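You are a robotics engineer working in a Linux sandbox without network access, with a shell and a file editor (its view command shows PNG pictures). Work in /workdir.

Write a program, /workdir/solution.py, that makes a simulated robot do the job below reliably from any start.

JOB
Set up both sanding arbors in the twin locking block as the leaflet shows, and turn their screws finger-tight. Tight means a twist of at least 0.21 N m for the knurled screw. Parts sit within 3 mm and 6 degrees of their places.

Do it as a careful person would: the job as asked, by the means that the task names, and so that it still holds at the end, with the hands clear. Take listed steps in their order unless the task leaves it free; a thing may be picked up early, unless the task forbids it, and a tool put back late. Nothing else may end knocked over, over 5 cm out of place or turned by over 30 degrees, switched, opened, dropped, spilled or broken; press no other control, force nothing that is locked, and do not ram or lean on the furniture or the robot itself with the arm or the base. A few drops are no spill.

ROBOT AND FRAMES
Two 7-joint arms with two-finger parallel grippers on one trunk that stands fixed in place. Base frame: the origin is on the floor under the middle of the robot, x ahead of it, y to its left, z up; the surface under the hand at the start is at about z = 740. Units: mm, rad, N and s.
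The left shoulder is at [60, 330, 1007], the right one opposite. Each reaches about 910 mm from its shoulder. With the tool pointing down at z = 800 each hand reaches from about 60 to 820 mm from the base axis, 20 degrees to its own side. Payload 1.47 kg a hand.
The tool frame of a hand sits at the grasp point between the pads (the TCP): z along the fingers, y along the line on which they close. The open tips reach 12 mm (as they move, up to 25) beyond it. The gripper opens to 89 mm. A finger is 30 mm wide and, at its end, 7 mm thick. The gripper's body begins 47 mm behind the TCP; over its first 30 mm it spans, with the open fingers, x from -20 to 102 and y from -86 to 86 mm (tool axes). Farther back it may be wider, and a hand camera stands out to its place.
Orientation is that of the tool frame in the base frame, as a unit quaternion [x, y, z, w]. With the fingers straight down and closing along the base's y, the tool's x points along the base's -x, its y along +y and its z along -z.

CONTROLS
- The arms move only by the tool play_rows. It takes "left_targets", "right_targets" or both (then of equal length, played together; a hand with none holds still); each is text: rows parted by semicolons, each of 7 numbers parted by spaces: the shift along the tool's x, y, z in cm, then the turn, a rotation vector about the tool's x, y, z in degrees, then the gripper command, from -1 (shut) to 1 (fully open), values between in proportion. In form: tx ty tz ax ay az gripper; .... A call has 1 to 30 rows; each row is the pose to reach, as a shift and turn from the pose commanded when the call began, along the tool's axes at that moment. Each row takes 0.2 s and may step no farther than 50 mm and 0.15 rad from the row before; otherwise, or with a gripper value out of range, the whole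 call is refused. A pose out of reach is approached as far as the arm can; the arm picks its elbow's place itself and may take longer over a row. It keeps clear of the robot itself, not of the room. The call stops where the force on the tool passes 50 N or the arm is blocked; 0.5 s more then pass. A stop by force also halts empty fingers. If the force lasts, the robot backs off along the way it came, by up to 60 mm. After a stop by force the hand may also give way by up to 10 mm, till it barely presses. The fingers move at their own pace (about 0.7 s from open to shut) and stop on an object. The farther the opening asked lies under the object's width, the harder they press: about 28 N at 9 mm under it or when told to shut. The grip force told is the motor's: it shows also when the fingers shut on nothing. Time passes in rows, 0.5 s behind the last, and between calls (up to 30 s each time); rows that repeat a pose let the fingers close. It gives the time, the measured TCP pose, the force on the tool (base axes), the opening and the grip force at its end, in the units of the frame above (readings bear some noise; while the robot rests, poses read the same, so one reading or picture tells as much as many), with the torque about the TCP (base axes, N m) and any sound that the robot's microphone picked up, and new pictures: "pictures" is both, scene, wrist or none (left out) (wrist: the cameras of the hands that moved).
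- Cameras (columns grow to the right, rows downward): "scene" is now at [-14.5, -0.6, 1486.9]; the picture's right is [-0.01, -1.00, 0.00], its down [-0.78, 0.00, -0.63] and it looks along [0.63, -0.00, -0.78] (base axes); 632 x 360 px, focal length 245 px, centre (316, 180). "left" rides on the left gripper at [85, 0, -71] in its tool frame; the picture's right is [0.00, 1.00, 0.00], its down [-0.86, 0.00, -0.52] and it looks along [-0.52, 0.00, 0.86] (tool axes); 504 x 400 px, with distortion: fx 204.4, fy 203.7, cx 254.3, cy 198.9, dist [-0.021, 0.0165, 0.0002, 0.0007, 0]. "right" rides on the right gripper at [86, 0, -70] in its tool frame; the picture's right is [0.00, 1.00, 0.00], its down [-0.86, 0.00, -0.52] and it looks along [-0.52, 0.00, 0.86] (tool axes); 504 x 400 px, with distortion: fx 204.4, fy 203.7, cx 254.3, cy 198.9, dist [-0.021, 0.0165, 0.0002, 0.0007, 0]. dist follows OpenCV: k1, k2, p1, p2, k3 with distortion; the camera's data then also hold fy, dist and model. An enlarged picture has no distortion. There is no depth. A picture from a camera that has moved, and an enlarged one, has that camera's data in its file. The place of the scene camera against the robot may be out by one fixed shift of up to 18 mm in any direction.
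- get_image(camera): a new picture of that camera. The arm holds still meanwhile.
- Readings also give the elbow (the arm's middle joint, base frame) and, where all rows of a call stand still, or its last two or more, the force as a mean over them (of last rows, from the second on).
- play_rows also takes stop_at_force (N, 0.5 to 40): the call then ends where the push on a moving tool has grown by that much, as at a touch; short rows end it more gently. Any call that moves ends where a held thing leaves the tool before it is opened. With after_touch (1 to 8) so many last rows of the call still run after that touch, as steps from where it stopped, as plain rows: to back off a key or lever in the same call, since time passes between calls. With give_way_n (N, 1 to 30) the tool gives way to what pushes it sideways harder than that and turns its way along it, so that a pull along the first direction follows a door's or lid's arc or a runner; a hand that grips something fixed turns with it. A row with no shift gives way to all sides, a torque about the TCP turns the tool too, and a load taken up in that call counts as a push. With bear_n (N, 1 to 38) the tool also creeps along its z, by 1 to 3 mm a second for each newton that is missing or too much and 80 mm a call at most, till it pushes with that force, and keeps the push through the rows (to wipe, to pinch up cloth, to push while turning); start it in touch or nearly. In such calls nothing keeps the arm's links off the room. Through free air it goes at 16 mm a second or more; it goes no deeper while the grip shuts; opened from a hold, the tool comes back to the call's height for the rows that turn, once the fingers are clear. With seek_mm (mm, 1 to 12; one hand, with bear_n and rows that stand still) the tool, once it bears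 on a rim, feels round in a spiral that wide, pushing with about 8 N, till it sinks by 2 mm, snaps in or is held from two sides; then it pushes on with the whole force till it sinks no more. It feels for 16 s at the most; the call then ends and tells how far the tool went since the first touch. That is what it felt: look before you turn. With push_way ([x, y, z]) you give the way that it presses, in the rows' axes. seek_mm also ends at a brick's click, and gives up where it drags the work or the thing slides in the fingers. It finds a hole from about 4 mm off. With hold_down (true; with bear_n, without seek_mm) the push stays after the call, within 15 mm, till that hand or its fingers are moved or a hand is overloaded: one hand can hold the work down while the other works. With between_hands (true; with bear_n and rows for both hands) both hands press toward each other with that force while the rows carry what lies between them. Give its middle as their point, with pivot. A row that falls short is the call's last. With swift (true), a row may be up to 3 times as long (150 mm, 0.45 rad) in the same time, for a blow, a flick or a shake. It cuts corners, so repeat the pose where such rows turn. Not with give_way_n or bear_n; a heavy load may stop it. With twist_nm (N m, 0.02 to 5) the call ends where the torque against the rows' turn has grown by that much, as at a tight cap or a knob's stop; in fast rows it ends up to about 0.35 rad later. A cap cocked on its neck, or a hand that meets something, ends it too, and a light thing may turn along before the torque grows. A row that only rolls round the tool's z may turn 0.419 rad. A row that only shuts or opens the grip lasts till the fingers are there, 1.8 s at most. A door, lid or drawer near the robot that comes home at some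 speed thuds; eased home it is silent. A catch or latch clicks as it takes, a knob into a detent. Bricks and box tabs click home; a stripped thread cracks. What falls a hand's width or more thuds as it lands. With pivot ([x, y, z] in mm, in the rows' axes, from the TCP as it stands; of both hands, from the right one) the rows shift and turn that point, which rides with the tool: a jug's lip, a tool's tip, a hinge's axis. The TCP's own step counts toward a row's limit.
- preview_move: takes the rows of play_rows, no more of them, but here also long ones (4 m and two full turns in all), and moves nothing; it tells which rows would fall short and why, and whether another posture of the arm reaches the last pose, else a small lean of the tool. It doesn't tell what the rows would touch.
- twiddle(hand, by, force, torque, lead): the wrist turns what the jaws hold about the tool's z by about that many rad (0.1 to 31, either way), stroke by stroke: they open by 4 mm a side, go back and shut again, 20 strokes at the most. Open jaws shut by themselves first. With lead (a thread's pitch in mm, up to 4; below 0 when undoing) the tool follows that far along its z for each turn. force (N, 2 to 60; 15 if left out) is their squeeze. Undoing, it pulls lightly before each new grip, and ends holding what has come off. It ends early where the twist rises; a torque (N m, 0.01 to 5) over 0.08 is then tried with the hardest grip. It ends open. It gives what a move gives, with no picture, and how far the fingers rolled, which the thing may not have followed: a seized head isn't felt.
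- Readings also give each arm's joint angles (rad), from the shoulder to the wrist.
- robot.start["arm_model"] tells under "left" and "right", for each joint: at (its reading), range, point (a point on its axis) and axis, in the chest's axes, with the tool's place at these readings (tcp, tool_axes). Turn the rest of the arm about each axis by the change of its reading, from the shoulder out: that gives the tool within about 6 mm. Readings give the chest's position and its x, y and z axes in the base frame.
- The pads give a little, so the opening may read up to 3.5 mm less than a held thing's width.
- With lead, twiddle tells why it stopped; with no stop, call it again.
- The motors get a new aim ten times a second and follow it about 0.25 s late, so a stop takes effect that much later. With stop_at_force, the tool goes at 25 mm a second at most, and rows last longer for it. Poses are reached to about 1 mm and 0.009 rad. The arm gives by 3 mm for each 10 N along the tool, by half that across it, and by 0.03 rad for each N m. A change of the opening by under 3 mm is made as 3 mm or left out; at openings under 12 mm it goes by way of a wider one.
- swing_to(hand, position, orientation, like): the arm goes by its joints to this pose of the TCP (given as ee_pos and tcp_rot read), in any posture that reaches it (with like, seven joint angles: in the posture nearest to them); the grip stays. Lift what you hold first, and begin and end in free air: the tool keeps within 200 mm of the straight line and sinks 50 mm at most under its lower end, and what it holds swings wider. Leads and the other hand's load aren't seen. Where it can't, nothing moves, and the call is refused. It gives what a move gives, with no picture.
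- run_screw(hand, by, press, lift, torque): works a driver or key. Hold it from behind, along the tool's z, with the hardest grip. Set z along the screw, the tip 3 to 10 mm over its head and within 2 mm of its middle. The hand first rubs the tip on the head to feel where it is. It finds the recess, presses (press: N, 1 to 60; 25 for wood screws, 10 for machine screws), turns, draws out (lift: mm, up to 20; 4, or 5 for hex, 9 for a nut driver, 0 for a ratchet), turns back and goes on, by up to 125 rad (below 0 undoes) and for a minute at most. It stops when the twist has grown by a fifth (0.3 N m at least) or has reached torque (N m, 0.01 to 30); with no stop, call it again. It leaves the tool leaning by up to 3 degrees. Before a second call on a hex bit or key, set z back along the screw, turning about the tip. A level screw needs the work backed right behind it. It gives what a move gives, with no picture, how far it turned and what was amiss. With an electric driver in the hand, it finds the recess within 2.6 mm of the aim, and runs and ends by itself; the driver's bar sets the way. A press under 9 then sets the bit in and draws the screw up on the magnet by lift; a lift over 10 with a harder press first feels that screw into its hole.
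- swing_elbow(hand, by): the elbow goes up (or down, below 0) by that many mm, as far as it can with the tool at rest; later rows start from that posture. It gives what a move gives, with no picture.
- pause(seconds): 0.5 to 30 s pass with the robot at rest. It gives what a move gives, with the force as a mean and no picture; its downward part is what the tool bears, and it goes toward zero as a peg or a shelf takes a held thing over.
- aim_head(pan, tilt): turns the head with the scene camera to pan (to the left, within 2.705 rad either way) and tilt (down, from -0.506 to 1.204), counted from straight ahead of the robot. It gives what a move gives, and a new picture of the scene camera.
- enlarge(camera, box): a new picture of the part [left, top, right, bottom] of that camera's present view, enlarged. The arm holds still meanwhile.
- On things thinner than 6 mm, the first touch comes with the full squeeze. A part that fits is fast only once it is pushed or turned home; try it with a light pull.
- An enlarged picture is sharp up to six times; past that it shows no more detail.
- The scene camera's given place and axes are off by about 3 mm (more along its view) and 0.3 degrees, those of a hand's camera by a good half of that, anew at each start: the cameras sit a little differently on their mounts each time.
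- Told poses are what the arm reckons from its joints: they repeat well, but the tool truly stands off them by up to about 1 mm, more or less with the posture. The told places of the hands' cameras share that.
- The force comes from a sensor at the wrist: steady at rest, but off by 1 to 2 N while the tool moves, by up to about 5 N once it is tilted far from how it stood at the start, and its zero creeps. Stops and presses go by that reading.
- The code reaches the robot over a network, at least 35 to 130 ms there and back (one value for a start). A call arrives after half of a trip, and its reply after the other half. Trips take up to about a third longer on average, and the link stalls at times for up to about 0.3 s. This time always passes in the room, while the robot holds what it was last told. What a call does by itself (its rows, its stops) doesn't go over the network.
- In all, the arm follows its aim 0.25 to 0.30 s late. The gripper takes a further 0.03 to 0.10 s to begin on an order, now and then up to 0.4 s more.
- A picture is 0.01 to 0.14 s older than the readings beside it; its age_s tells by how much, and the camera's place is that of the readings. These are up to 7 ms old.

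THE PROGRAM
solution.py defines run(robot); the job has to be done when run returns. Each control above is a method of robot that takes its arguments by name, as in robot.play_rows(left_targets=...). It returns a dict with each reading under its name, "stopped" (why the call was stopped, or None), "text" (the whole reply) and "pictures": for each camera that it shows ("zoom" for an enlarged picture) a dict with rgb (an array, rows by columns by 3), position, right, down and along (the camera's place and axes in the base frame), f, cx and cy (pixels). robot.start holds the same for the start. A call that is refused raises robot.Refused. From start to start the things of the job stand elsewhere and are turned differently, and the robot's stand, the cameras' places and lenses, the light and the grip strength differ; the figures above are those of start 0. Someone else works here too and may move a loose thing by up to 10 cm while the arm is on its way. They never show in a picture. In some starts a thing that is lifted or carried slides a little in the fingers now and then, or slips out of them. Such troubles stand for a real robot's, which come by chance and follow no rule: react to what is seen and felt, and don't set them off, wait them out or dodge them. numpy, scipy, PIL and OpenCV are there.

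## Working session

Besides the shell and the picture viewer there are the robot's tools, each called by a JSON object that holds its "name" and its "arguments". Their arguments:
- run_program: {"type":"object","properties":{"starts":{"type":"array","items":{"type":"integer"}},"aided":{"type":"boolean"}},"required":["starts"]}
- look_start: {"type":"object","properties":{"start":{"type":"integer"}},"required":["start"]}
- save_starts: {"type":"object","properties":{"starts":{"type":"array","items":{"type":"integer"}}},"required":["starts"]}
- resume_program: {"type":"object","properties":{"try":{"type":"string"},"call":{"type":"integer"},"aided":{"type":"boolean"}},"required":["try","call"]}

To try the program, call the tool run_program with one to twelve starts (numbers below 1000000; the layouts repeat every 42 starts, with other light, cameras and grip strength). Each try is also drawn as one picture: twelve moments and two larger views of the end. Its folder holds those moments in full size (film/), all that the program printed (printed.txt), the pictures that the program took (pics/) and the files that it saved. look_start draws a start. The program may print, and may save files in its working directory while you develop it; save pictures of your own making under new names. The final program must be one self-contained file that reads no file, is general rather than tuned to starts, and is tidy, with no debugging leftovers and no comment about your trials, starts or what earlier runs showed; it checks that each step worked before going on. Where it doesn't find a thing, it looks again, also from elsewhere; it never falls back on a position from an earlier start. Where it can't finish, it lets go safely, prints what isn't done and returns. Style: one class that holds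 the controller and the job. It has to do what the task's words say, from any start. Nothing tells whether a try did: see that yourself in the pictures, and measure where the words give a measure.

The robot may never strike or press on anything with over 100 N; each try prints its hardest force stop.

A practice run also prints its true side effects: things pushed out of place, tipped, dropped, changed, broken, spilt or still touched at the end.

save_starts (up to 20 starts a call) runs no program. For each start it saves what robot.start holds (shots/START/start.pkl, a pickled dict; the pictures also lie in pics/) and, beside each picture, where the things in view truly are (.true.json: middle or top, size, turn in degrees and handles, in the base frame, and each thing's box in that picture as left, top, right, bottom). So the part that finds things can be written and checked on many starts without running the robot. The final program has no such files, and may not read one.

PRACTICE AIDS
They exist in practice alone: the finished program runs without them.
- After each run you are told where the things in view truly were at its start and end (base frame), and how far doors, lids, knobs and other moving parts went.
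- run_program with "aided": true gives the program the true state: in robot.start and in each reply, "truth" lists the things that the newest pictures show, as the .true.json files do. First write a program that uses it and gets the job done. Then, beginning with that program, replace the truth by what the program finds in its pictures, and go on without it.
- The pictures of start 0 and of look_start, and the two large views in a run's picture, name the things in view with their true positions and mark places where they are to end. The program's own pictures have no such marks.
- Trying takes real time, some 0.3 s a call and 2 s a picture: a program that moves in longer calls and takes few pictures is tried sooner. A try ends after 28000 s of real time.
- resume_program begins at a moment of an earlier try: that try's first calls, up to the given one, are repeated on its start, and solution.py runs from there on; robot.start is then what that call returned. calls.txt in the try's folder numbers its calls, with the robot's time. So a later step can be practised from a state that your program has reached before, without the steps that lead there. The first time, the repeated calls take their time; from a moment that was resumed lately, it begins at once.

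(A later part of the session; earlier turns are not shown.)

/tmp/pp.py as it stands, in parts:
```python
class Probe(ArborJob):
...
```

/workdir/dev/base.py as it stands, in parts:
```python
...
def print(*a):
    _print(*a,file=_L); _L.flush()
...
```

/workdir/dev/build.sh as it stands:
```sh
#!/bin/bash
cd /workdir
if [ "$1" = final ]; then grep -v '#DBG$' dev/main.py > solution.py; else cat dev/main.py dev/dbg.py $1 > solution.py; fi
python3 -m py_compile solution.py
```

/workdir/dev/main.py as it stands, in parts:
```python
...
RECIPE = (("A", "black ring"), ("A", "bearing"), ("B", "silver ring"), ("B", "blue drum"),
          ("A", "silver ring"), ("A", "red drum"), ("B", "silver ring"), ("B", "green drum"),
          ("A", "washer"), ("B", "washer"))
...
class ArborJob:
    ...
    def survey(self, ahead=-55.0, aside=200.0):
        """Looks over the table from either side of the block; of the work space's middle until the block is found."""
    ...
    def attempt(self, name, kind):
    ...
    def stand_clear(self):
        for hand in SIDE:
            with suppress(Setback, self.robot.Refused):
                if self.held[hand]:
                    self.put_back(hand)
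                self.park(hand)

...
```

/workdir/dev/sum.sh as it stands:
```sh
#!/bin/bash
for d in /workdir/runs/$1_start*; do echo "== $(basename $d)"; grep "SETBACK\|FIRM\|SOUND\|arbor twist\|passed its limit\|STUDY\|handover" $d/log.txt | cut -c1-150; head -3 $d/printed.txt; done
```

{"name": "run_program", "arguments": {"starts": [153,141,169,170,171,172,173,174,175,176,177,178]}}

```text
start 153: the program ran to its end; ended at 1219 s after 618 calls; force stops 0; side effects: none; picture: runs/040_start153/film.png
truly, at the start (base frame, mm): long arbor middle [514.0, 224.0, 835.0], turned -56.0 degrees; black distance ring middle [513.0, -87.0, 747.0], turned 90.0 degrees; guide bearing middle [413.0, 117.0, 746.0], turned 90.0 degrees; silver distance ring middle [517.0, -183.0, 744.0], turned 77.0 degrees; red sanding drum middle [439.0, -326.0, 750.0], turned 77.0 degrees; cup washer middle [478.0, 109.0, 745.0], turned 73.0 degrees; long arbor middle [588.0, 275.0, 835.0], turned -31.0 degrees; silver distance ring middle [410.0, 50.0, 744.0], turned 89.0 degrees; blue sanding drum middle [436.0, -131.0, 750.0], turned 102.0 degrees; silver distance ring middle [409.0, -49.0, 744.0], turned 74.0 degrees; green polishing drum middle [556.0, -255.0, 749.0], turned 99.0 degrees; cup washer middle [493.0, 40.0, 745.0], turned 109.0 degrees; knurled screw middle [656.0, -275.0, 764.0], turned 73.0 degrees; knurled screw middle [638.0, -332.0, 764.0], turned 73.0 degrees; arbor stand middle [551.0, 250.0, 780.0], turned -56.0 degrees
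truly, at the end (base frame, mm): long arbor middle [598.0, -84.0, 843.0], turned -92.0 degrees; black distance ring middle [598.0, 48.0, 877.0], turned 89.0 degrees; guide bearing middle [598.0, 48.0, 891.0], turned 35.0 degrees; silver distance ring middle [598.0, -84.0, 874.0], turned 77.0 degrees; red sanding drum middle [598.0, 48.0, 916.0], turned 98.0 degrees; cup washer middle [598.0, 48.0, 930.0], turned 25.0 degrees; long arbor middle [598.0, 48.0, 843.0], turned -91.0 degrees; silver distance ring middle [598.0, 49.0, 901.0], turned 92.0 degrees; blue sanding drum middle [598.0, -84.0, 889.0], turned 72.0 degrees; silver distance ring middle [598.0, -84.0, 903.0], turned 44.0 degrees; green polishing drum middle [598.0, -83.0, 917.0], turned 96.0 degrees; cup washer middle [598.0, -83.0, 930.0], turned 75.0 degrees; knurled screw middle [598.0, 48.0, 934.0], turned 45.0 degrees; knurled screw middle [598.0, -84.0, 934.0], turned -48.0 degrees; brown mailer left inner wall middle [348.0, -524.0, 741.0], turned to 0.0 degrees (shut 90.0, open 0.0); left sprung finger middle [537.0, 620.0, 849.0], turned to -0.0 degrees (shut 0.0, open 16.0)
truly, parts that move: left sprung finger turns from 0 (shut) to 16 (open) degrees: -0 at the start, -0 to -0 on the way, -0 at the end; brown mailer left inner wall turns from 90 (shut) to 0 (open) degrees: 0 at the start, 0 to 0 on the way, 0 at the end; brown mailer left wall top turns from 90 (shut) to 0 (open) degrees: 0 at the start, 0 to 0 on the way, 0 at the end; brown mailer left lid wing turns from 90 (shut) to 0 (open) degrees: 0 at the start, 0 to 0 on the way, 0 at the end

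start 141: the program ran to its end; ended at 1250 s after 616 calls; force stops 0; side effects: none; picture: runs/040_start141/film.png
truly, at the start (base frame, mm): long arbor middle [540.0, 241.0, 835.0], turned -95.0 degrees; black distance ring middle [517.0, -38.0, 747.0], turned 91.0 degrees; guide bearing middle [409.0, 142.0, 746.0], turned 91.0 degrees; silver distance ring middle [504.0, -111.0, 744.0], turned 86.0 degrees; red sanding drum middle [432.0, -305.0, 750.0], turned 81.0 degrees; cup washer middle [545.0, 145.0, 745.0], turned 93.0 degrees; long arbor middle [630.0, 233.0, 835.0], turned -70.0 degrees; silver distance ring middle [482.0, 99.0, 744.0], turned 122.0 degrees; blue sanding drum middle [425.0, -185.0, 750.0], turned 72.0 degrees; silver distance ring middle [417.0, -19.0, 744.0], turned 109.0 degrees; green polishing drum middle [532.0, -301.0, 749.0], turned 58.0 degrees; cup washer middle [507.0, 32.0, 745.0], turned 104.0 degrees; knurled screw middle [631.0, -249.0, 764.0], turned 121.0 degrees; knurled screw middle [662.0, -300.0, 764.0], turned 121.0 degrees; arbor stand middle [585.0, 237.0, 780.0], turned -95.0 degrees; scrap tray middle [518.0, 473.0, 755.0], turned -90.0 degrees
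truly, at the end (base frame, mm): long arbor middle [598.0, -83.0, 843.0], turned -92.0 degrees; black distance ring middle [598.0, 49.0, 877.0], turned 124.0 degrees; guide bearing middle [598.0, 48.0, 891.0], turned 134.0 degrees; silver distance ring middle [598.0, -84.0, 874.0], turned 68.0 degrees; red sanding drum middle [598.0, 49.0, 916.0], turned 92.0 degrees; cup washer middle [598.0, -83.0, 930.0], turned 132.0 degrees; long arbor middle [598.0, 49.0, 843.0], turned -92.0 degrees; silver distance ring middle [598.0, 49.0, 901.0], turned -134.0 degrees; blue sanding drum middle [598.0, -84.0, 889.0], turned 60.0 degrees; silver distance ring middle [598.0, -83.0, 903.0], turned 71.0 degrees; green polishing drum middle [598.0, -83.0, 916.0], turned 57.0 degrees; cup washer middle [598.0, 49.0, 930.0], turned 61.0 degrees; knurled screw middle [598.0, 49.0, 934.0], turned 36.0 degrees; knurled screw middle [598.0, -83.0, 934.0], turned -7.0 degrees; brown mailer left inner wall middle [348.0, -524.0, 741.0], turned to 0.0 degrees (shut 90.0, open 0.0); left sprung finger middle [537.0, 620.0, 849.0], turned to -0.0 degrees (shut 0.0, open 16.0)
truly, parts that move: left sprung finger turns from 0 (shut) to 16 (open) degrees: -0 at the start, -0 to -0 on the way, -0 at the end; brown mailer left inner wall turns from 90 (shut) to 0 (open) degrees: 0 at the start, 0 to 0 on the way, 0 at the end; brown mailer left wall top turns from 90 (shut) to 0 (open) degrees: 0 at the start, 0 to 0 on the way, 0 at the end

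start 169: the program ran to its end; ended at 1244 s after 586 calls; force stops 0; side effects: none; picture: runs/040_start169/film.png
truly, at the start (base frame, mm): long arbor middle [485.0, 242.0, 835.0], turned -85.0 degrees; black distance ring middle [483.0, -79.0, 747.0], turned 95.0 degrees; guide bearing middle [441.0, 145.0, 746.0], turned 95.0 degrees; silver distance ring middle [423.0, -97.0, 744.0], turned 82.0 degrees; red sanding drum middle [422.0, -283.0, 750.0], turned 98.0 degrees; cup washer middle [512.0, 71.0, 745.0], turned 98.0 degrees; long arbor middle [575.0, 250.0, 835.0], turned -60.0 degrees; silver distance ring middle [559.0, 155.0, 744.0], turned 117.0 degrees; blue sanding drum middle [434.0, -170.0, 750.0], turned 72.0 degrees; silver distance ring middle [410.0, -31.0, 744.0], turned 102.0 degrees; green polishing drum middle [518.0, -312.0, 749.0], turned 117.0 degrees; cup washer middle [488.0, -20.0, 745.0], turned 109.0 degrees; knurled screw middle [629.0, -205.0, 764.0], turned 66.0 degrees; knurled screw middle [605.0, -259.0, 764.0], turned 66.0 degrees; arbor stand middle [530.0, 246.0, 780.0], turned -85.0 degrees; screw stand middle [617.0, -232.0, 753.0], turned -114.0 degrees
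truly, at the end (base frame, mm): long arbor middle [598.0, -83.0, 843.0], turned -92.0 degrees; black distance ring middle [598.0, 49.0, 877.0], turned 104.0 degrees; guide bearing middle [598.0, 48.0, 891.0], turned 52.0 degrees; silver distance ring middle [598.0, -83.0, 874.0], turned 128.0 degrees; red sanding drum middle [598.0, 48.0, 916.0], turned 99.0 degrees; cup washer middle [598.0, 48.0, 930.0], turned 76.0 degrees; long arbor middle [598.0, 49.0, 843.0], turned -91.0 degrees; silver distance ring middle [598.0, 48.0, 901.0], turned 27.0 degrees; blue sanding drum middle [598.0, -83.0, 889.0], turned 35.0 degrees; silver distance ring middle [598.0, -82.0, 903.0], turned 75.0 degrees; green polishing drum middle [598.0, -82.0, 916.0], turned 128.0 degrees; cup washer middle [598.0, -83.0, 930.0], turned 83.0 degrees; knurled screw middle [598.0, 49.0, 934.0], turned -18.0 degrees; knurled screw middle [598.0, -83.0, 934.0], turned -60.0 degrees; brown mailer left inner wall middle [348.0, -524.0, 741.0], turned to 0.0 degrees (shut 90.0, open 0.0); left sprung finger middle [537.0, 620.0, 849.0], turned to -0.0 degrees (shut 0.0, open 16.0)
truly, parts that move: left sprung finger turns from 0 (shut) to 16 (open) degrees: -0 at the start, -0 to -0 on the way, -0 at the end; brown mailer left inner wall turns from 90 (shut) to 0 (open) degrees: 0 at the start, 0 to 0 on the way, 0 at the end; brown mailer left wall top turns from 90 (shut) to 0 (open) degrees: 0 at the start, 0 to 0 on the way, 0 at the end

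start 170: the program ran to its end; ended at 1153 s after 577 calls; force stops 0; side effects: none; picture: runs/040_start170/film.png
truly, at the start (base frame, mm): long arbor middle [436.0, 242.0, 835.0], turned -84.0 degrees; black distance ring middle [510.0, -71.0, 747.0], turned 78.0 degrees; guide bearing middle [436.0, 104.0, 746.0], turned 105.0 degrees; silver distance ring middle [494.0, -143.0, 744.0], turned 96.0 degrees; red sanding drum middle [446.0, -325.0, 750.0], turned 118.0 degrees; cup washer middle [520.0, 127.0, 745.0], turned 126.0 degrees; long arbor middle [525.0, 252.0, 835.0], turned -59.0 degrees; silver distance ring middle [418.0, 22.0, 744.0], turned 118.0 degrees; blue sanding drum middle [428.0, -221.0, 750.0], turned 81.0 degrees; silver distance ring middle [419.0, -117.0, 744.0], turned 107.0 degrees; green polishing drum middle [545.0, -281.0, 749.0], turned 84.0 degrees; cup washer middle [485.0, 34.0, 745.0], turned 89.0 degrees; knurled screw middle [625.0, -253.0, 764.0], turned 88.0 degrees; knurled screw middle [623.0, -313.0, 764.0], turned 88.0 degrees; arbor stand middle [480.0, 247.0, 780.0], turned -84.0 degrees; screw stand middle [624.0, -283.0, 753.0], turned -92.0 degrees
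truly, at the end (base frame, mm): long arbor middle [598.0, -82.0, 843.0], turned -92.0 degrees; black distance ring middle [598.0, 49.0, 877.0], turned 77.0 degrees; guide bearing middle [598.0, 48.0, 891.0], turned 116.0 degrees; silver distance ring middle [598.0, -82.0, 874.0], turned 89.0 degrees; red sanding drum middle [598.0, 49.0, 916.0], turned 132.0 degrees; cup washer middle [598.0, 48.0, 930.0], turned 110.0 degrees; long arbor middle [598.0, 49.0, 843.0], turned -92.0 degrees; silver distance ring middle [598.0, 48.0, 901.0], turned 119.0 degrees; blue sanding drum middle [598.0, -82.0, 889.0], turned 77.0 degrees; silver distance ring middle [598.0, -82.0, 903.0], turned 86.0 degrees; green polishing drum middle [598.0, -82.0, 916.0], turned 85.0 degrees; cup washer middle [598.0, -82.0, 930.0], turned 51.0 degrees; knurled screw middle [598.0, 49.0, 934.0], turned -12.0 degrees; knurled screw middle [598.0, -82.0, 934.0], turned -35.0 degrees; arbor stand middle [480.0, 247.0, 780.0], turned -84.0 degrees; brown mailer left inner wall middle [348.0, -524.0, 741.0], turned to 0.0 degrees (shut 90.0, open 0.0)
truly, parts that move: left sprung finger turns from 0 (shut) to 16 (open) degrees: -0 at the start, -0 to -0 on the way, -0 at the end; brown mailer left inner wall turns from 90 (shut) to 0 (open) degrees: 0 at the start, 0 to 0 on the way, 0 at the end; brown mailer left lid wing turns from 90 (shut) to 0 (open) degrees: 0 at the start, 0 to 0 on the way, 0 at the end

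start 171: the program ran to its end; ended at 1294 s after 635 calls; force stops 0; side effects: none; picture: runs/040_start171/film.png
truly, at the start (base frame, mm): long arbor middle [470.0, 241.0, 835.0], turned -91.0 degrees; black distance ring middle [500.0, -76.0, 747.0], turned 114.0 degrees; guide bearing middle [443.0, 109.0, 746.0], turned 103.0 degrees; silver distance ring middle [543.0, -190.0, 744.0], turned 95.0 degrees; red sanding drum middle [448.0, -292.0, 750.0], turned 88.0 degrees; cup washer middle [619.0, 155.0, 745.0], turned 110.0 degrees; long arbor middle [560.0, 239.0, 835.0], turned -66.0 degrees; silver distance ring middle [409.0, 30.0, 744.0], turned 105.0 degrees; blue sanding drum middle [424.0, -138.0, 750.0], turned 92.0 degrees; silver distance ring middle [402.0, -70.0, 744.0], turned 89.0 degrees; green polishing drum middle [541.0, -285.0, 749.0], turned 108.0 degrees; cup washer middle [498.0, 31.0, 745.0], turned 60.0 degrees; knurled screw middle [642.0, -198.0, 764.0], turned 79.0 degrees; knurled screw middle [630.0, -257.0, 764.0], turned 79.0 degrees; arbor stand middle [515.0, 240.0, 780.0], turned -91.0 degrees; scrap tray middle [518.0, 473.0, 755.0], turned -90.0 degrees
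truly, at the end (base frame, mm): long arbor middle [598.0, -83.0, 843.0], turned -92.0 degrees; black distance ring middle [598.0, 49.0, 877.0], turned 125.0 degrees; guide bearing middle [598.0, 48.0, 891.0], turned 101.0 degrees; silver distance ring middle [598.0, -83.0, 874.0], turned 153.0 degrees; red sanding drum middle [598.0, 48.0, 916.0], turned 111.0 degrees; cup washer middle [598.0, 49.0, 930.0], turned 117.0 degrees; long arbor middle [598.0, 49.0, 843.0], turned -92.0 degrees; silver distance ring middle [598.0, 48.0, 901.0], turned 106.0 degrees; blue sanding drum middle [598.0, -83.0, 889.0], turned 103.0 degrees; silver distance ring middle [598.0, -83.0, 903.0], turned 59.0 degrees; green polishing drum middle [598.0, -83.0, 916.0], turned 89.0 degrees; cup washer middle [598.0, -83.0, 930.0], turned 34.0 degrees; knurled screw middle [598.0, 49.0, 934.0], turned -6.0 degrees; knurled screw middle [598.0, -83.0, 934.0], turned -45.0 degrees; brown mailer left inner wall middle [348.0, -524.0, 741.0], turned to 0.0 degrees (shut 90.0, open 0.0); left sprung finger middle [537.0, 620.0, 849.0], turned to -0.0 degrees (shut 0.0, open 16.0)
truly, parts that move: left sprung finger turns from 0 (shut) to 16 (open) degrees: -0 at the start, -0 to -0 on the way, -0 at the end; brown mailer left inner wall turns from 90 (shut) to 0 (open) degrees: 0 at the start, 0 to 0 on the way, 0 at the end

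start 172: the program ran to its end; ended at 1277 s after 629 calls; force stops 0; side effects: none; picture: runs/040_start172/film.png
truly, at the start (base frame, mm): long arbor middle [499.0, 244.0, 835.0], turned -78.0 degrees; black distance ring middle [491.0, -83.0, 747.0], turned 108.0 degrees; guide bearing middle [437.0, 145.0, 746.0], turned 87.0 degrees; silver distance ring middle [496.0, -158.0, 744.0], turned 68.0 degrees; red sanding drum middle [438.0, -320.0, 750.0], turned 59.0 degrees; cup washer middle [512.0, 106.0, 745.0], turned 57.0 degrees; long arbor middle [587.0, 263.0, 835.0], turned -53.0 degrees; silver distance ring middle [437.0, 37.0, 744.0], turned 62.0 degrees; blue sanding drum middle [424.0, -178.0, 750.0], turned 101.0 degrees; silver distance ring middle [418.0, -34.0, 744.0], turned 110.0 degrees; green polishing drum middle [571.0, -324.0, 749.0], turned 80.0 degrees; cup washer middle [498.0, -12.0, 745.0], turned 99.0 degrees; knurled screw middle [593.0, -189.0, 764.0], turned 90.0 degrees; knurled screw middle [593.0, -249.0, 764.0], turned 90.0 degrees; arbor stand middle [543.0, 254.0, 780.0], turned -78.0 degrees; screw stand middle [593.0, -219.0, 753.0], turned -90.0 degrees
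truly, at the end (base frame, mm): long arbor middle [598.0, -82.0, 843.0], turned -92.0 degrees; black distance ring middle [598.0, 50.0, 877.0], turned 107.0 degrees; guide bearing middle [598.0, 49.0, 891.0], turned 67.0 degrees; silver distance ring middle [598.0, -82.0, 874.0], turned 63.0 degrees; red sanding drum middle [598.0, 49.0, 916.0], turned 77.0 degrees; cup washer middle [598.0, 49.0, 930.0], turned 34.0 degrees; long arbor middle [598.0, 49.0, 843.0], turned -92.0 degrees; silver distance ring middle [598.0, 50.0, 901.0], turned 67.0 degrees; blue sanding drum middle [598.0, -82.0, 889.0], turned 91.0 degrees; silver distance ring middle [598.0, -83.0, 903.0], turned 86.0 degrees; green polishing drum middle [598.0, -83.0, 916.0], turned 55.0 degrees; cup washer middle [598.0, -83.0, 930.0], turned 71.0 degrees; knurled screw middle [598.0, 49.0, 934.0], turned -121.0 degrees; knurled screw middle [598.0, -82.0, 934.0], turned -34.0 degrees; brown mailer left inner wall middle [348.0, -524.0, 741.0], turned to 0.0 degrees (shut 90.0, open 0.0); left sprung finger middle [537.0, 620.0, 849.0], turned to -0.0 degrees (shut 0.0, open 16.0)
truly, parts that move: left sprung finger turns from 0 (shut) to 16 (open) degrees: -0 at the start, -0 to -0 on the way, -0 at the end; brown mailer left inner wall turns from 90 (shut) to 0 (open) degrees: 0 at the start, 0 to 0 on the way, 0 at the end; brown mailer left wall top turns from 90 (shut) to 0 (open) degrees: 0 at the start, 0 to 0 on the way, 0 at the end; brown mailer left lid wing turns from 90 (shut) to 0 (open) degrees: 0 at the start, 0 to 0 on the way, 0 at the end

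start 173: the program ran to its end; ended at 1197 s after 597 calls; force stops 0; side effects: none; picture: runs/040_start173/film.png
truly, at the start (base frame, mm): long arbor middle [441.0, 265.0, 835.0], turned -77.0 degrees; black distance ring middle [499.0, -58.0, 747.0], turned 68.0 degrees; guide bearing middle [521.0, 169.0, 746.0], turned 106.0 degrees; silver distance ring middle [438.0, -115.0, 744.0], turned 83.0 degrees; red sanding drum middle [433.0, -316.0, 750.0], turned 86.0 degrees; cup washer middle [510.0, 89.0, 745.0], turned 87.0 degrees; long arbor middle [528.0, 285.0, 835.0], turned -52.0 degrees; silver distance ring middle [425.0, 22.0, 744.0], turned 87.0 degrees; blue sanding drum middle [434.0, -190.0, 750.0], turned 91.0 degrees; silver distance ring middle [410.0, -57.0, 744.0], turned 76.0 degrees; green polishing drum middle [522.0, -217.0, 749.0], turned 120.0 degrees; cup washer middle [482.0, 0.0, 745.0], turned 81.0 degrees; knurled screw middle [631.0, -266.0, 764.0], turned 108.0 degrees; knurled screw middle [649.0, -324.0, 764.0], turned 108.0 degrees; arbor stand middle [485.0, 275.0, 780.0], turned -77.0 degrees; scrap tray middle [518.0, 473.0, 755.0], turned -90.0 degrees
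truly, at the end (base frame, mm): long arbor middle [598.0, -83.0, 843.0], turned -92.0 degrees; black distance ring middle [598.0, 49.0, 877.0], turned 105.0 degrees; guide bearing middle [598.0, 49.0, 891.0], turned 27.0 degrees; silver distance ring middle [598.0, -83.0, 874.0], turned 132.0 degrees; red sanding drum middle [598.0, 49.0, 916.0], turned 104.0 degrees; cup washer middle [598.0, 49.0, 930.0], turned 80.0 degrees; long arbor middle [598.0, 49.0, 843.0], turned -92.0 degrees; silver distance ring middle [598.0, 49.0, 901.0], turned 88.0 degrees; blue sanding drum middle [598.0, -83.0, 889.0], turned 83.0 degrees; silver distance ring middle [598.0, -83.0, 903.0], turned 47.0 degrees; green polishing drum middle [598.0, -83.0, 916.0], turned 112.0 degrees; cup washer middle [598.0, -83.0, 930.0], turned 45.0 degrees; knurled screw middle [598.0, 49.0, 934.0], turned 30.0 degrees; knurled screw middle [598.0, -83.0, 934.0], turned -14.0 degrees; arbor stand middle [484.0, 275.0, 780.0], turned -77.0 degrees; brown mailer left inner wall middle [348.0, -524.0, 741.0], turned to 0.0 degrees (shut 90.0, open 0.0)
truly, parts that move: left sprung finger turns from 0 (shut) to 16 (open) degrees: -0 at the start, -0 to -0 on the way, -0 at the end; brown mailer left inner wall turns from 90 (shut) to 0 (open) degrees: 0 at the start, 0 to 0 on the way, 0 at the end; brown mailer left wall top turns from 90 (shut) to 0 (open) degrees: 0 at the start, 0 to 0 on the way, 0 at the end; brown mailer left lid wing turns from 90 (shut) to 0 (open) degrees: 0 at the start, 0 to 0 on the way, 0 at the end

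start 174: the program ran to its end; ended at 1186 s after 581 calls; force stops 0; side effects: none; picture: runs/040_start174/film.png
truly, at the start (base frame, mm): long arbor middle [480.0, 250.0, 835.0], turned -63.0 degrees; black distance ring middle [489.0, -64.0, 747.0], turned 87.0 degrees; guide bearing middle [426.0, 148.0, 746.0], turned 85.0 degrees; silver distance ring middle [494.0, -136.0, 744.0], turned 75.0 degrees; red sanding drum middle [509.0, -342.0, 750.0], turned 89.0 degrees; cup washer middle [490.0, 78.0, 745.0], turned 117.0 degrees; long arbor middle [560.0, 290.0, 835.0], turned -38.0 degrees; silver distance ring middle [418.0, 36.0, 744.0], turned 107.0 degrees; blue sanding drum middle [432.0, -209.0, 750.0], turned 71.0 degrees; silver distance ring middle [428.0, -79.0, 744.0], turned 76.0 degrees; green polishing drum middle [527.0, -235.0, 749.0], turned 96.0 degrees; cup washer middle [509.0, -7.0, 745.0], turned 92.0 degrees; knurled screw middle [614.0, -211.0, 764.0], turned 94.0 degrees; knurled screw middle [618.0, -271.0, 764.0], turned 94.0 degrees; screw stand middle [616.0, -241.0, 753.0], turned -86.0 degrees; arbor stand middle [520.0, 270.0, 780.0], turned -63.0 degrees
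truly, at the end (base frame, mm): long arbor middle [598.0, -82.0, 843.0], turned -92.0 degrees; black distance ring middle [598.0, 49.0, 877.0], turned 74.0 degrees; guide bearing middle [598.0, 49.0, 891.0], turned 72.0 degrees; silver distance ring middle [598.0, -82.0, 874.0], turned 73.0 degrees; red sanding drum middle [598.0, 49.0, 916.0], turned 104.0 degrees; cup washer middle [597.0, 49.0, 930.0], turned 99.0 degrees; long arbor middle [598.0, 49.0, 843.0], turned -92.0 degrees; silver distance ring middle [598.0, 49.0, 901.0], turned 108.0 degrees; blue sanding drum middle [598.0, -82.0, 889.0], turned 69.0 degrees; silver distance ring middle [598.0, -83.0, 903.0], turned 55.0 degrees; green polishing drum middle [598.0, -82.0, 917.0], turned 98.0 degrees; cup washer middle [598.0, -82.0, 930.0], turned 79.0 degrees; knurled screw middle [598.0, 49.0, 934.0], turned 20.0 degrees; knurled screw middle [598.0, -82.0, 934.0], turned -33.0 degrees; brown mailer left inner wall middle [348.0, -524.0, 741.0], turned to 0.0 degrees (shut 90.0, open 0.0); left sprung finger middle [537.0, 620.0, 849.0], turned to -0.0 degrees (shut 0.0, open 16.0)
truly, parts that move: left sprung finger turns from 0 (shut) to 16 (open) degrees: -0 at the start, -0 to -0 on the way, -0 at the end; brown mailer left inner wall turns from 90 (shut) to 0 (open) degrees: 0 at the start, 0 to 0 on the way, 0 at the end; brown mailer left wall top turns from 90 (shut) to 0 (open) degrees: 0 at the start, 0 to 0 on the way, 0 at the end

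start 175: the program ran to its end; ended at 1178 s after 583 calls; force stops 0; side effects: none; picture: runs/040_start175/film.png
truly, at the start (base frame, mm): long arbor middle [495.0, 251.0, 835.0], turned -63.0 degrees; black distance ring middle [499.0, -53.0, 747.0], turned 119.0 degrees; guide bearing middle [444.0, 127.0, 746.0], turned 66.0 degrees; silver distance ring middle [534.0, -203.0, 744.0], turned 103.0 degrees; red sanding drum middle [423.0, -319.0, 750.0], turned 97.0 degrees; cup washer middle [530.0, 159.0, 745.0], turned 102.0 degrees; long arbor middle [575.0, 292.0, 835.0], turned -38.0 degrees; silver distance ring middle [420.0, 15.0, 744.0], turned 80.0 degrees; blue sanding drum middle [448.0, -216.0, 750.0], turned 81.0 degrees; silver distance ring middle [476.0, -115.0, 744.0], turned 78.0 degrees; green polishing drum middle [521.0, -315.0, 749.0], turned 85.0 degrees; cup washer middle [486.0, 23.0, 745.0], turned 89.0 degrees; knurled screw middle [613.0, -228.0, 764.0], turned 107.0 degrees; knurled screw middle [631.0, -285.0, 764.0], turned 107.0 degrees; screw stand middle [622.0, -256.0, 753.0], turned -73.0 degrees; arbor stand middle [535.0, 272.0, 780.0], turned -63.0 degrees
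truly, at the end (base frame, mm): long arbor middle [598.0, -83.0, 843.0], turned -92.0 degrees; black distance ring middle [598.0, 49.0, 877.0], turned 139.0 degrees; guide bearing middle [598.0, 49.0, 891.0], turned 56.0 degrees; silver distance ring middle [598.0, -83.0, 874.0], turned 104.0 degrees; red sanding drum middle [598.0, 49.0, 916.0], turned 113.0 degrees; cup washer middle [598.0, 49.0, 930.0], turned -11.0 degrees; long arbor middle [598.0, 49.0, 843.0], turned -91.0 degrees; silver distance ring middle [598.0, 49.0, 901.0], turned 88.0 degrees; blue sanding drum middle [598.0, -83.0, 889.0], turned 77.0 degrees; silver distance ring middle [598.0, -83.0, 903.0], turned 64.0 degrees; green polishing drum middle [598.0, -84.0, 916.0], turned 51.0 degrees; cup washer middle [598.0, -83.0, 930.0], turned 56.0 degrees; knurled screw middle [598.0, 49.0, 934.0], turned 37.0 degrees; knurled screw middle [598.0, -83.0, 934.0], turned -14.0 degrees; brown mailer left inner wall middle [348.0, -524.0, 741.0], turned to 0.0 degrees (shut 90.0, open 0.0); left sprung finger middle [537.0, 620.0, 849.0], turned to -0.0 degrees (shut 0.0, open 16.0)
truly, parts that move: left sprung finger turns from 0 (shut) to 16 (open) degrees: -0 at the start, -0 to -0 on the way, -0 at the end; brown mailer left inner wall turns from 90 (shut) to 0 (open) degrees: 0 at the start, 0 to 0 on the way, 0 at the end; brown mailer left wall top turns from 90 (shut) to 0 (open) degrees: 0 at the start, 0 to 0 on the way, 0 at the end

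start 176: the program ran to its end; ended at 1168 s after 569 calls; force stops 0; side effects: none; picture: runs/040_start176/film.png
truly, at the start (base frame, mm): long arbor middle [511.0, 310.0, 835.0], turned -110.0 degrees; black distance ring middle [498.0, -58.0, 747.0], turned 78.0 degrees; guide bearing middle [441.0, 130.0, 746.0], turned 114.0 degrees; silver distance ring middle [506.0, -120.0, 744.0], turned 94.0 degrees; red sanding drum middle [423.0, -299.0, 750.0], turned 100.0 degrees; cup washer middle [554.0, 156.0, 745.0], turned 94.0 degrees; long arbor middle [596.0, 279.0, 835.0], turned -85.0 degrees; silver distance ring middle [437.0, 49.0, 744.0], turned 93.0 degrees; blue sanding drum middle [431.0, -168.0, 750.0], turned 119.0 degrees; silver distance ring middle [417.0, -21.0, 744.0], turned 93.0 degrees; green polishing drum middle [546.0, -215.0, 749.0], turned 99.0 degrees; cup washer middle [508.0, 10.0, 745.0], turned 124.0 degrees; knurled screw middle [642.0, -198.0, 764.0], turned 76.0 degrees; knurled screw middle [628.0, -256.0, 764.0], turned 76.0 degrees; arbor stand middle [554.0, 294.0, 780.0], turned -110.0 degrees; scrap tray middle [518.0, 473.0, 755.0], turned -90.0 degrees
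truly, at the end (base frame, mm): long arbor middle [598.0, -83.0, 843.0], turned -93.0 degrees; black distance ring middle [598.0, 49.0, 877.0], turned 75.0 degrees; guide bearing middle [598.0, 49.0, 891.0], turned 112.0 degrees; silver distance ring middle [598.0, -83.0, 874.0], turned 75.0 degrees; red sanding drum middle [598.0, 49.0, 916.0], turned 115.0 degrees; cup washer middle [598.0, 49.0, 930.0], turned 4.0 degrees; long arbor middle [598.0, 49.0, 843.0], turned -92.0 degrees; silver distance ring middle [598.0, 49.0, 901.0], turned 90.0 degrees; blue sanding drum middle [597.0, -83.0, 889.0], turned 106.0 degrees; silver distance ring middle [598.0, -83.0, 903.0], turned 60.0 degrees; green polishing drum middle [597.0, -83.0, 916.0], turned 92.0 degrees; cup washer middle [598.0, -83.0, 930.0], turned 89.0 degrees; knurled screw middle [598.0, 49.0, 934.0], turned -9.0 degrees; knurled screw middle [598.0, -83.0, 934.0], turned -55.0 degrees; brown mailer left inner wall middle [348.0, -524.0, 741.0], turned to 0.0 degrees (shut 90.0, open 0.0); left sprung finger middle [537.0, 620.0, 849.0], turned to -0.0 degrees (shut 0.0, open 16.0)
truly, parts that move: left sprung finger turns from 0 (shut) to 16 (open) degrees: -0 at the start, -0 to -0 on the way, -0 at the end; brown mailer left inner wall turns from 90 (shut) to 0 (open) degrees: 0 at the start, 0 to 0 on the way, 0 at the end; brown mailer left wall top turns from 90 (shut) to 0 (open) degrees: 0 at the start, 0 to 0 on the way, 0 at the end

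start 177: the program ran to its end; ended at 1344 s after 632 calls; force stops 0; side effects: none; picture: runs/040_start177/film.png
truly, at the start (base frame, mm): long arbor middle [501.0, 274.0, 835.0], turned -104.0 degrees; black distance ring middle [489.0, -82.0, 747.0], turned 102.0 degrees; guide bearing middle [447.0, 148.0, 746.0], turned 105.0 degrees; silver distance ring middle [571.0, -198.0, 744.0], turned 95.0 degrees; red sanding drum middle [420.0, -300.0, 750.0], turned 82.0 degrees; cup washer middle [518.0, 110.0, 745.0], turned 87.0 degrees; long arbor middle [588.0, 252.0, 835.0], turned -79.0 degrees; silver distance ring middle [450.0, 48.0, 744.0], turned 95.0 degrees; blue sanding drum middle [443.0, -210.0, 750.0], turned 77.0 degrees; silver distance ring middle [404.0, -63.0, 744.0], turned 93.0 degrees; green polishing drum middle [540.0, -318.0, 749.0], turned 106.0 degrees; cup washer middle [485.0, -17.0, 745.0], turned 76.0 degrees; knurled screw middle [702.0, -276.0, 764.0], turned 84.0 degrees; knurled screw middle [696.0, -336.0, 764.0], turned 84.0 degrees; arbor stand middle [544.0, 263.0, 780.0], turned -104.0 degrees; arbor leaflet middle [787.0, -17.0, 953.0], turned -90.0 degrees
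truly, at the end (base frame, mm): long arbor middle [598.0, -82.0, 843.0], turned -92.0 degrees; black distance ring middle [598.0, 49.0, 877.0], turned 100.0 degrees; guide bearing middle [598.0, 49.0, 891.0], turned 98.0 degrees; silver distance ring middle [598.0, -82.0, 874.0], turned -163.0 degrees; red sanding drum middle [598.0, 48.0, 916.0], turned 96.0 degrees; cup washer middle [598.0, 49.0, 930.0], turned 70.0 degrees; long arbor middle [598.0, 49.0, 843.0], turned -92.0 degrees; silver distance ring middle [598.0, 49.0, 901.0], turned 95.0 degrees; blue sanding drum middle [598.0, -82.0, 889.0], turned 68.0 degrees; silver distance ring middle [598.0, -82.0, 903.0], turned 58.0 degrees; green polishing drum middle [598.0, -82.0, 916.0], turned 98.0 degrees; cup washer middle [598.0, -82.0, 930.0], turned 33.0 degrees; knurled screw middle [598.0, 49.0, 934.0], turned -104.0 degrees; knurled screw middle [598.0, -82.0, 934.0], turned -41.0 degrees; brown mailer left inner wall middle [348.0, -524.0, 741.0], turned to 0.0 degrees (shut 90.0, open 0.0); left sprung finger middle [537.0, 620.0, 849.0], turned to -0.0 degrees (shut 0.0, open 16.0)
truly, parts that move: left sprung finger turns from 0 (shut) to 16 (open) degrees: -0 at the start, -0 to -0 on the way, -0 at the end; brown mailer left inner wall turns from 90 (shut) to 0 (open) degrees: 0 at the start, 0 to 0 on the way, 0 at the end; brown mailer left wall top turns from 90 (shut) to 0 (open) degrees: 0 at the start, 0 to 0 on the way, 0 at the end; brown mailer left lid wing turns from 90 (shut) to 0 (open) degrees: 0 at the start, 0 to 0 on the way, 0 at the end

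start 178: the program ran to its end; ended at 1181 s after 575 calls; force stops 0; side effects: none; picture: runs/040_start178/film.png
truly, at the start (base frame, mm): long arbor middle [565.0, 288.0, 835.0], turned -85.0 degrees; black distance ring middle [493.0, -75.0, 747.0], turned 73.0 degrees; guide bearing middle [443.0, 107.0, 746.0], turned 66.0 degrees; silver distance ring middle [499.0, -134.0, 744.0], turned 94.0 degrees; red sanding drum middle [443.0, -295.0, 750.0], turned 79.0 degrees; cup washer middle [547.0, 165.0, 745.0], turned 103.0 degrees; long arbor middle [655.0, 297.0, 835.0], turned -60.0 degrees; silver distance ring middle [435.0, 13.0, 744.0], turned 86.0 degrees; blue sanding drum middle [420.0, -192.0, 750.0], turned 98.0 degrees; silver distance ring middle [412.0, -101.0, 744.0], turned 79.0 degrees; green polishing drum middle [527.0, -222.0, 749.0], turned 78.0 degrees; cup washer middle [508.0, 28.0, 745.0], turned 122.0 degrees; knurled screw middle [636.0, -253.0, 764.0], turned 74.0 degrees; knurled screw middle [619.0, -311.0, 764.0], turned 74.0 degrees; arbor stand middle [610.0, 292.0, 780.0], turned -85.0 degrees; scrap tray middle [518.0, 473.0, 755.0], turned -90.0 degrees
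truly, at the end (base frame, mm): long arbor middle [598.0, -83.0, 843.0], turned -92.0 degrees; black distance ring middle [598.0, 49.0, 877.0], turned 81.0 degrees; guide bearing middle [598.0, 48.0, 891.0], turned 68.0 degrees; silver distance ring middle [598.0, -84.0, 874.0], turned 87.0 degrees; red sanding drum middle [598.0, 49.0, 916.0], turned 96.0 degrees; cup washer middle [598.0, 49.0, 930.0], turned 35.0 degrees; long arbor middle [598.0, 49.0, 843.0], turned -92.0 degrees; silver distance ring middle [598.0, 49.0, 901.0], turned 94.0 degrees; blue sanding drum middle [597.0, -83.0, 889.0], turned 94.0 degrees; silver distance ring middle [598.0, -83.0, 903.0], turned 59.0 degrees; green polishing drum middle [597.0, -83.0, 917.0], turned 73.0 degrees; cup washer middle [597.0, -83.0, 930.0], turned 103.0 degrees; knurled screw middle [598.0, 49.0, 934.0], turned -4.0 degrees; knurled screw middle [598.0, -83.0, 934.0], turned -50.0 degrees; brown mailer left inner wall middle [348.0, -524.0, 741.0], turned to 0.0 degrees (shut 90.0, open 0.0); left sprung finger middle [537.0, 620.0, 849.0], turned to -0.0 degrees (shut 0.0, open 16.0)
truly, parts that move: left sprung finger turns from 0 (shut) to 16 (open) degrees: -0 at the start, -0 to -0 on the way, -0 at the end; brown mailer left inner wall turns from 90 (shut) to 0 (open) degrees: 0 at the start, 0 to 0 on the way, 0 at the end; brown mailer left wall top turns from 90 (shut) to 0 (open) degrees: 0 at the start, 0 to 0 on the way, 0 at the end; brown mailer left lid wing turns from 90 (shut) to 0 (open) degrees: 0 at the start, 0 to 0 on the way, 0 at the end
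```

```bash
cd /workdir; dev/sum.sh 040 | grep -v FIRM; echo; grep -h "MEASURED False\|NOT SEEN" runs/040_*/log.txt; echo; grep -A200 "STEP B blue" runs/040_start153/log.txt | grep -v "^\[[0-9]*\]   \. [lr] " | cut -c1-190 | head -50; echo; grep -h FIRM runs/040_*/log.txt | cut -c1-100 | head -30
```

```text
== 040_start141
[430] SOUND heard: thud
[443] SETBACK Astray('the silver ring is not on the spindle')
== 040_start153
[628] SETBACK Astray('the washer is not on the spindle')
== 040_start169
== 040_start170
== 040_start171
[414] SETBACK Missing('the fingers did not close on it')
[493] SOUND heard: thud
[506] SETBACK Astray('the red drum is not on the spindle')
== 040_start172
[489] SETBACK Missing('the silver ring is no longer there')
== 040_start173
[416] SETBACK Astray('the silver ring is not on the spindle')
== 040_start174
[305] SETBACK Setback('the silver ring is no longer there')
== 040_start175
== 040_start176
== 040_start177
[313] SETBACK Missing('the fingers did not close on it')
[572] SOUND heard: thud
[582] SETBACK Astray('the green drum is not on the spindle')
== 040_start178

[489] MEASURED False 0.0

[333] === STEP B blue drum
[338]   . pic 43 right
[338] stock [('blue drum', [437.0, -132.0], 0.99), ('green drum', [557.0, -257.0], 0.97), ('silver ring', [410.0, -50.0], 0.99), ('washer', [493.0, 29.0], 0.43)]
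[338] plan blue drum right (11.964285714285714, 10.220925204998164, 0.0, 70)
[345]   . pic 44 right
[345] locate [ 436.8 -132.   760. ] -> (array([ 436.78, -131.64,  760.  ]), array([-0., -0.,  1.]), 0.84375) [0.94]
[345] MEASURED True 1.0
[351] grasp 56 53.9 7.7
[352]   . pic 45 right
[352] locate [ 438.88 -131.46  758.33] -> (array([ 439.26, -132.08,  758.12]), array([-0.03, -0.01,  1.  ]), 0.96875) [0.93, 0.9, 0.83]
[352] held blue drum expected [-1.45  0.    7.  ] seen [-1.71 -0.68  7.22] tilt -1.94 0.97
[359]   . pic 46 right
[359] locate [601.01 -85.25 973.34] -> (array([601.18, -85.23, 973.12]), array([-0.04, -0.  ,  1.  ]), 0.9166666666666666) [0.91, 0.87, 0.81]
[359] held blue drum expected [-1.71 -0.68  7.22] seen [-1.88 -0.68  7.44] tilt -2.12 0.92
[359] moved in hand [-0.17  0.    0.23] -0.18
[362]   . newkey stopped in row 6 (right hand) the force on the tool changed by as much as was asked; the commanded pose now li
[362] left 47.1
[371]   . newkey the right tool went since the first touch [-1.4, -0.3, -5.8]
[371]   . newkey stopped in row 3 (right hand) it sank and bears again, or is held from two sides; the commanded pose is now th
[371] left after seek 36.1
[376] left after twist -0.3
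[388]   . newkey stopped in row 16 (right hand) the force on the tool changed by as much as was asked; the commanded pose now li
[388] touch blue drum 0.69 [-0.3, 0.4, 0.1]
[389] === STEP A silver ring
[401]   . pic 47 left
[401] stock [('silver ring', [411.0, 49.0], 0.99), ('silver ring', [410.0, -51.0], 0.99), ('washer', [480.0, 108.0], 0.98), ('washer', [495.0, 38.0], 0.96), ('screw', [545.0, 98.0], 0.36)]
[401] plan silver ring left (11.964285714285714, -21.183674864559066, 0.0, 50)
[407]   . pic 48 left
[407] locate [411.2  48.8 749. ] -> (array([411.31,  48.99, 749.  ]), array([-0.,  0.,  1.]), 0.625) [0.94, 0.4]
[407] MEASURED True 1.0
[413] grasp 36 35.1 27.8
[414]   . pic 49 left
[414] locate [410.96  49.15 749.29] -> (array([410.23,  48.68, 749.63]), array([ 0., -0.,  1.]), 0.988384410738945) [0.94, 0.87, 0.85]
[414] held silver ring expected [ 1.03  0.   16.2 ] seen [ 1.54 -0.71 15.87] tilt 0.12 0.99
[421]   . pic 50 left
[421] locate [597.61  48.05 964.74] -> (array([597.54,  48.02, 964.81]), array([-0.,  0.,  1.]), 0.8811918469145894) [0.74, 0.66, 0.62]
[421] held silver ring expected [ 1.54 -0.71 15.87] seen [ 1.61 -0.74 15.8 ] tilt -0.18 0.88
[421] moved in hand [ 0.07 -0.04 -0.07] -0.3
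[425] left 0.4
[433]   . newkey stopped in row 14 (left hand) the force on the tool changed by as much as was asked; the commanded pose now li
[433] touch silver ring 1.39 [-0.2, 0.1, 0.2]
[435] === STEP A red drum
[439]   . pic 51 left
[442]   . pic 52 right
[442] stock [('silver ring', [410.0, -50.0], 0.99), ('washer', [480.0, 108.0], 0.99), ('washer', [495.0, 39.0], 0.99)]
[442] stock [('red drum', [439.0, -328.0], 1.0), ('green drum', [557.0, -257.0], 0.99), ('silver ring', [410.0, -50.0], 1.0), ('washer', [495.0, 39.0], 0.98), ('screw', [638.0, -335.0], 0.78
[448]   . pic 53 right
[448] stock [('red drum', [439.0, -328.0], 1.0), ('green drum', [557.0, -257.0], 0.98)]
[448] plan red drum right (11.964285714285714, -17.160442704508803, 0.0, 70)
[454]   . pic 54 right

[956] FIRM [0.31, 0.31, 0.39, 0.37, 0.4, 0.27, 0.16, 0.32, 0.22, 0.23]
[985] FIRM [0.31, 0.21, 0.36, 0.3, 0.16, 0.39, 0.28, 0.2, 0.32, 0.26]
[1220] FIRM [0.22, 0.31, 0.26, 0.29, 0.33, 0.34, 0.3, 0.18, 0.33, 0.27]
[1244] FIRM [0.21, 0.39, 0.25, 0.16, 0.42, 0.25, 0.45]
[928] FIRM [0.28, 0.34, 0.36, 0.46, 0.31, 0.26, 0.2, 0.27, 0.26, 0.48]
[958] FIRM [0.28, 0.2, 0.34, 0.23, 0.3, 0.34, 0.27, 0.51, 0.34, 0.22]
[1182] FIRM [0.23, 0.22, 0.37, 0.24, 0.23, 0.11, 0.27, 0.33, 0.41, 0.35]
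[1211] FIRM [0.27, 0.2, 0.34, 0.25, 0.3, 0.31, 0.25, 0.53, 0.38, 0.27]
[941] FIRM [0.31, 0.32, 0.31, 0.53, 0.26, 0.14, 0.32, 0.25, 0.2, 0.3]
[974] FIRM [0.15, 0.28, 0.3, 0.24, 0.38, 0.33, 0.21, 0.36, 0.33, 0.15]
[1211] FIRM [0.17, 0.24, 0.23, 0.22, 0.23, 0.14, 0.31, 0.35, 0.19, 0.31]
[1237] FIRM [0.26, 0.4, 0.19, 0.51, 0.31, 0.23, 0.4]
[860] FIRM [0.23, 0.28, 0.37, 0.32, 0.22, 0.19, 0.3, 0.2, 0.27, 0.27]
[890] FIRM [0.19, 0.41, 0.26, 0.1, 0.38, 0.22, 0.19, 0.29, 0.17, 0.29]
[1117] FIRM [0.14, 0.22, 0.2, 0.23, 0.28, 0.24, 0.27, 0.24, 0.34, 0.27]
[1146] FIRM [0.21, 0.3, 0.24, 0.33, 0.38, 0.23, 0.43, 0.27, 0.28, 0.35]
[1000] FIRM [0.31, 0.32, 0.41, 0.29, 0.11, 0.35, 0.23, 0.18, 0.39, 0.23]
[1029] FIRM [0.28, 0.28, 0.22, 0.34, 0.26, 0.16, 0.39, 0.28, 0.16, 0.31]
[1258] FIRM [0.24, 0.26, 0.24, 0.3, 0.26, 0.21, 0.33, 0.32, 0.32, 0.19]
[1287] FIRM [0.23, 0.28, 0.31, 0.24, 0.32, 0.37, 0.13, 0.42, 0.28, 0.42]
[988] FIRM [0.3, 0.35, 0.31, 0.22, 0.32, 0.32, 0.21, 0.31, 0.3, 0.24]
[1016] FIRM [0.42, 0.29, 0.19, 0.36, 0.25, 0.28, 0.31, 0.21, 0.31, 0.34]
[1241] FIRM [0.16, 0.18, 0.2, 0.21, 0.22, 0.26, 0.31, 0.3, 0.41, 0.22]
[1270] FIRM [0.2, 0.27, 0.2, 0.33, 0.34, 0.19, 0.43, 0.28, 0.35, 0.37]
[913] FIRM [0.39, 0.35, 0.28, 0.16, 0.38, 0.37, 0.27, 0.28, 0.42, 0.29]
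[938] FIRM [0.35, 0.3, 0.21, 0.43, 0.27, 0.14, 0.4]
[1169] FIRM [0.17, 0.18, 0.12, 0.2, 0.24, 0.24, 0.26, 0.33, 0.34, 0.33]
[1191] FIRM [0.25, 0.27, 0.42, 0.26, 0.47]
[895] FIRM [0.22, 0.33, 0.36, 0.38, 0.28, 0.28, 0.3, 0.21, 0.34, 0.32]
[924] FIRM [0.1, 0.36, 0.27, 0.23, 0.27, 0.26, 0.23, 0.29, 0.23, 0.4]
```

```bash
cd /workdir; grep "calib" runs/039_start153/log.txt | cut -c1-140; grep "spindle " runs/039_start153/log.txt | cut -c1-100; cat /tmp/p.py
```

```text
[67] calib left [-0.22  0.04 -2.08] [-0.06 -0.05 -0.  ] [515.01 223.72 920.91] [-0.4 -0.   0.3  0.3  0.4  0.5  0.1 -1.1 -0.6  0.   0.2  0.  
[200] calib right [ 2.79  0.3  -5.11] [-0.02 -0.   -0.  ] [598.52 -84.6  928.88] [-0.3 -0.   0.6  0.1 -0.4  0.4 -0.1  1.3 -0.5 -0.1 -0.5  0.
[207] spindle right A [598.59  47.32 929.  ]
[259] spindle left A [598.9   47.51 929.  ]
[312] spindle right B [598.3  -84.43 929.  ]
[407] spindle left B [598.97 -84.35 929.  ]
def run(robot):
    j = Probe(robot, {'left': 46.0, 'right': 44.0},
              {'left': np.array([-0.02, 1.83, -0.98, 0.12, -0.07, -0.03]), 'right': np.array([0.58, 0, -4.38, -0.1, -0.24, 0.0])},
              {'A': np.array([597.26, 49.69, 828]), 'B': np.array([597.56, -81.95, 828])})
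    j.table_colour = {}
    for name, kind in RECIPE: j.stacks[name].append(kind)
    j.stands = {'screw': [np.array([630., -250, 783]), np.array([661.5, -301, 783])], 'arbor': [np.array([540., 241, 921]), np.array([630., 233, 921])]}
    j.to_do = [('B', 'screw')]
    try:
        j.survey()
        j.attempt('B', 'screw')
    except Exception as e:
        print(repr(e))
    j.stand_clear()
```

```bash
cd /workdir; cat > /tmp/p.py <<'E'
def run(robot):
    j = Probe(robot, {'left': 89.0, 'right': 27.0},
              {'left': np.array([-0.22, 0.04, -2.08, -0.06, -0.05, 0]), 'right': np.array([2.79, 0.3, -5.11, -0.02, 0, 0.0])},
              {'A': np.array([598.7, 47.4, 828]), 'B': np.array([598.6, -84.4, 828])})
    j.table_colour = {}
    for name, kind in RECIPE[:3]: j.stacks[name].append(kind)
    j.stands = {'screw': [np.array([656., -275, 783]), np.array([638, -332, 783])], 'arbor': [np.array([514., 224, 921]), np.array([588., 275, 921])]}
    j.to_do = [*RECIPE[3:], ('A', 'screw'), ('B', 'screw')]
    try:
        j.survey()
        j.attempt('B', 'blue drum')
    except Exception as e:
        print(repr(e))
    j.stand_clear()
E
cat dev/probe.py /tmp/p.py > /tmp/pp.py; dev/build.sh /tmp/pp.py
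```

```text
(no output)
```

{"name": "resume_program", "arguments": {"try": "039_start153", "call": 239}}

```text
start 153: the program ran to its end; ended at 533 s after 82 calls; force stops 0; side effects: none; picture: runs/041_start153/film.png
truly, at the start (base frame, mm): long arbor middle [514.0, 224.0, 835.0], turned -56.0 degrees; black distance ring middle [513.0, -87.0, 747.0], turned 90.0 degrees; guide bearing middle [413.0, 117.0, 746.0], turned 90.0 degrees; silver distance ring middle [517.0, -183.0, 744.0], turned 77.0 degrees; red sanding drum middle [439.0, -326.0, 750.0], turned 77.0 degrees; cup washer middle [478.0, 109.0, 745.0], turned 73.0 degrees; long arbor middle [588.0, 275.0, 835.0], turned -31.0 degrees; silver distance ring middle [410.0, 50.0, 744.0], turned 89.0 degrees; blue sanding drum middle [436.0, -131.0, 750.0], turned 102.0 degrees; silver distance ring middle [409.0, -49.0, 744.0], turned 74.0 degrees; green polishing drum middle [556.0, -255.0, 749.0], turned 99.0 degrees; cup washer middle [493.0, 40.0, 745.0], turned 109.0 degrees; knurled screw middle [656.0, -275.0, 764.0], turned 73.0 degrees; knurled screw middle [638.0, -332.0, 764.0], turned 73.0 degrees; arbor stand middle [551.0, 250.0, 780.0], turned -56.0 degrees
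truly, at the end (base frame, mm): long arbor middle [598.0, -84.0, 843.0], turned -85.0 degrees; black distance ring middle [598.0, 48.0, 877.0], turned 94.0 degrees; guide bearing middle [598.0, 49.0, 891.0], turned 43.0 degrees; silver distance ring middle [598.0, -83.0, 874.0], turned 75.0 degrees; red sanding drum middle [439.0, -326.0, 750.0], turned 77.0 degrees; cup washer middle [478.0, 109.0, 745.0], turned 73.0 degrees; long arbor middle [598.0, 48.0, 843.0], turned -89.0 degrees; silver distance ring middle [410.0, 50.0, 744.0], turned 89.0 degrees; blue sanding drum middle [598.0, -84.0, 889.0], turned 15.0 degrees; silver distance ring middle [409.0, -49.0, 744.0], turned 74.0 degrees; green polishing drum middle [556.0, -255.0, 749.0], turned 99.0 degrees; cup washer middle [492.0, 39.0, 745.0], turned 107.0 degrees; knurled screw middle [656.0, -275.0, 764.0], turned 73.0 degrees; knurled screw middle [638.0, -332.0, 764.0], turned 73.0 degrees; brown mailer left inner wall middle [348.0, -524.0, 741.0], turned to 0.0 degrees (shut 90.0, open 0.0); brown mailer left wall top middle [348.0, -557.0, 741.0], turned to 0.0 degrees (shut 90.0, open 0.0)
truly, parts that move: left sprung finger turns from 0 (shut) to 16 (open) degrees: -0 at the start, -0 to -0 on the way, -0 at the end; brown mailer left inner wall turns from 90 (shut) to 0 (open) degrees: 0 at the start, 0 to 0 on the way, 0 at the end; brown mailer left wall top turns from 90 (shut) to 0 (open) degrees: 0 at the start, 0 to 0 on the way, 0 at the end
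```

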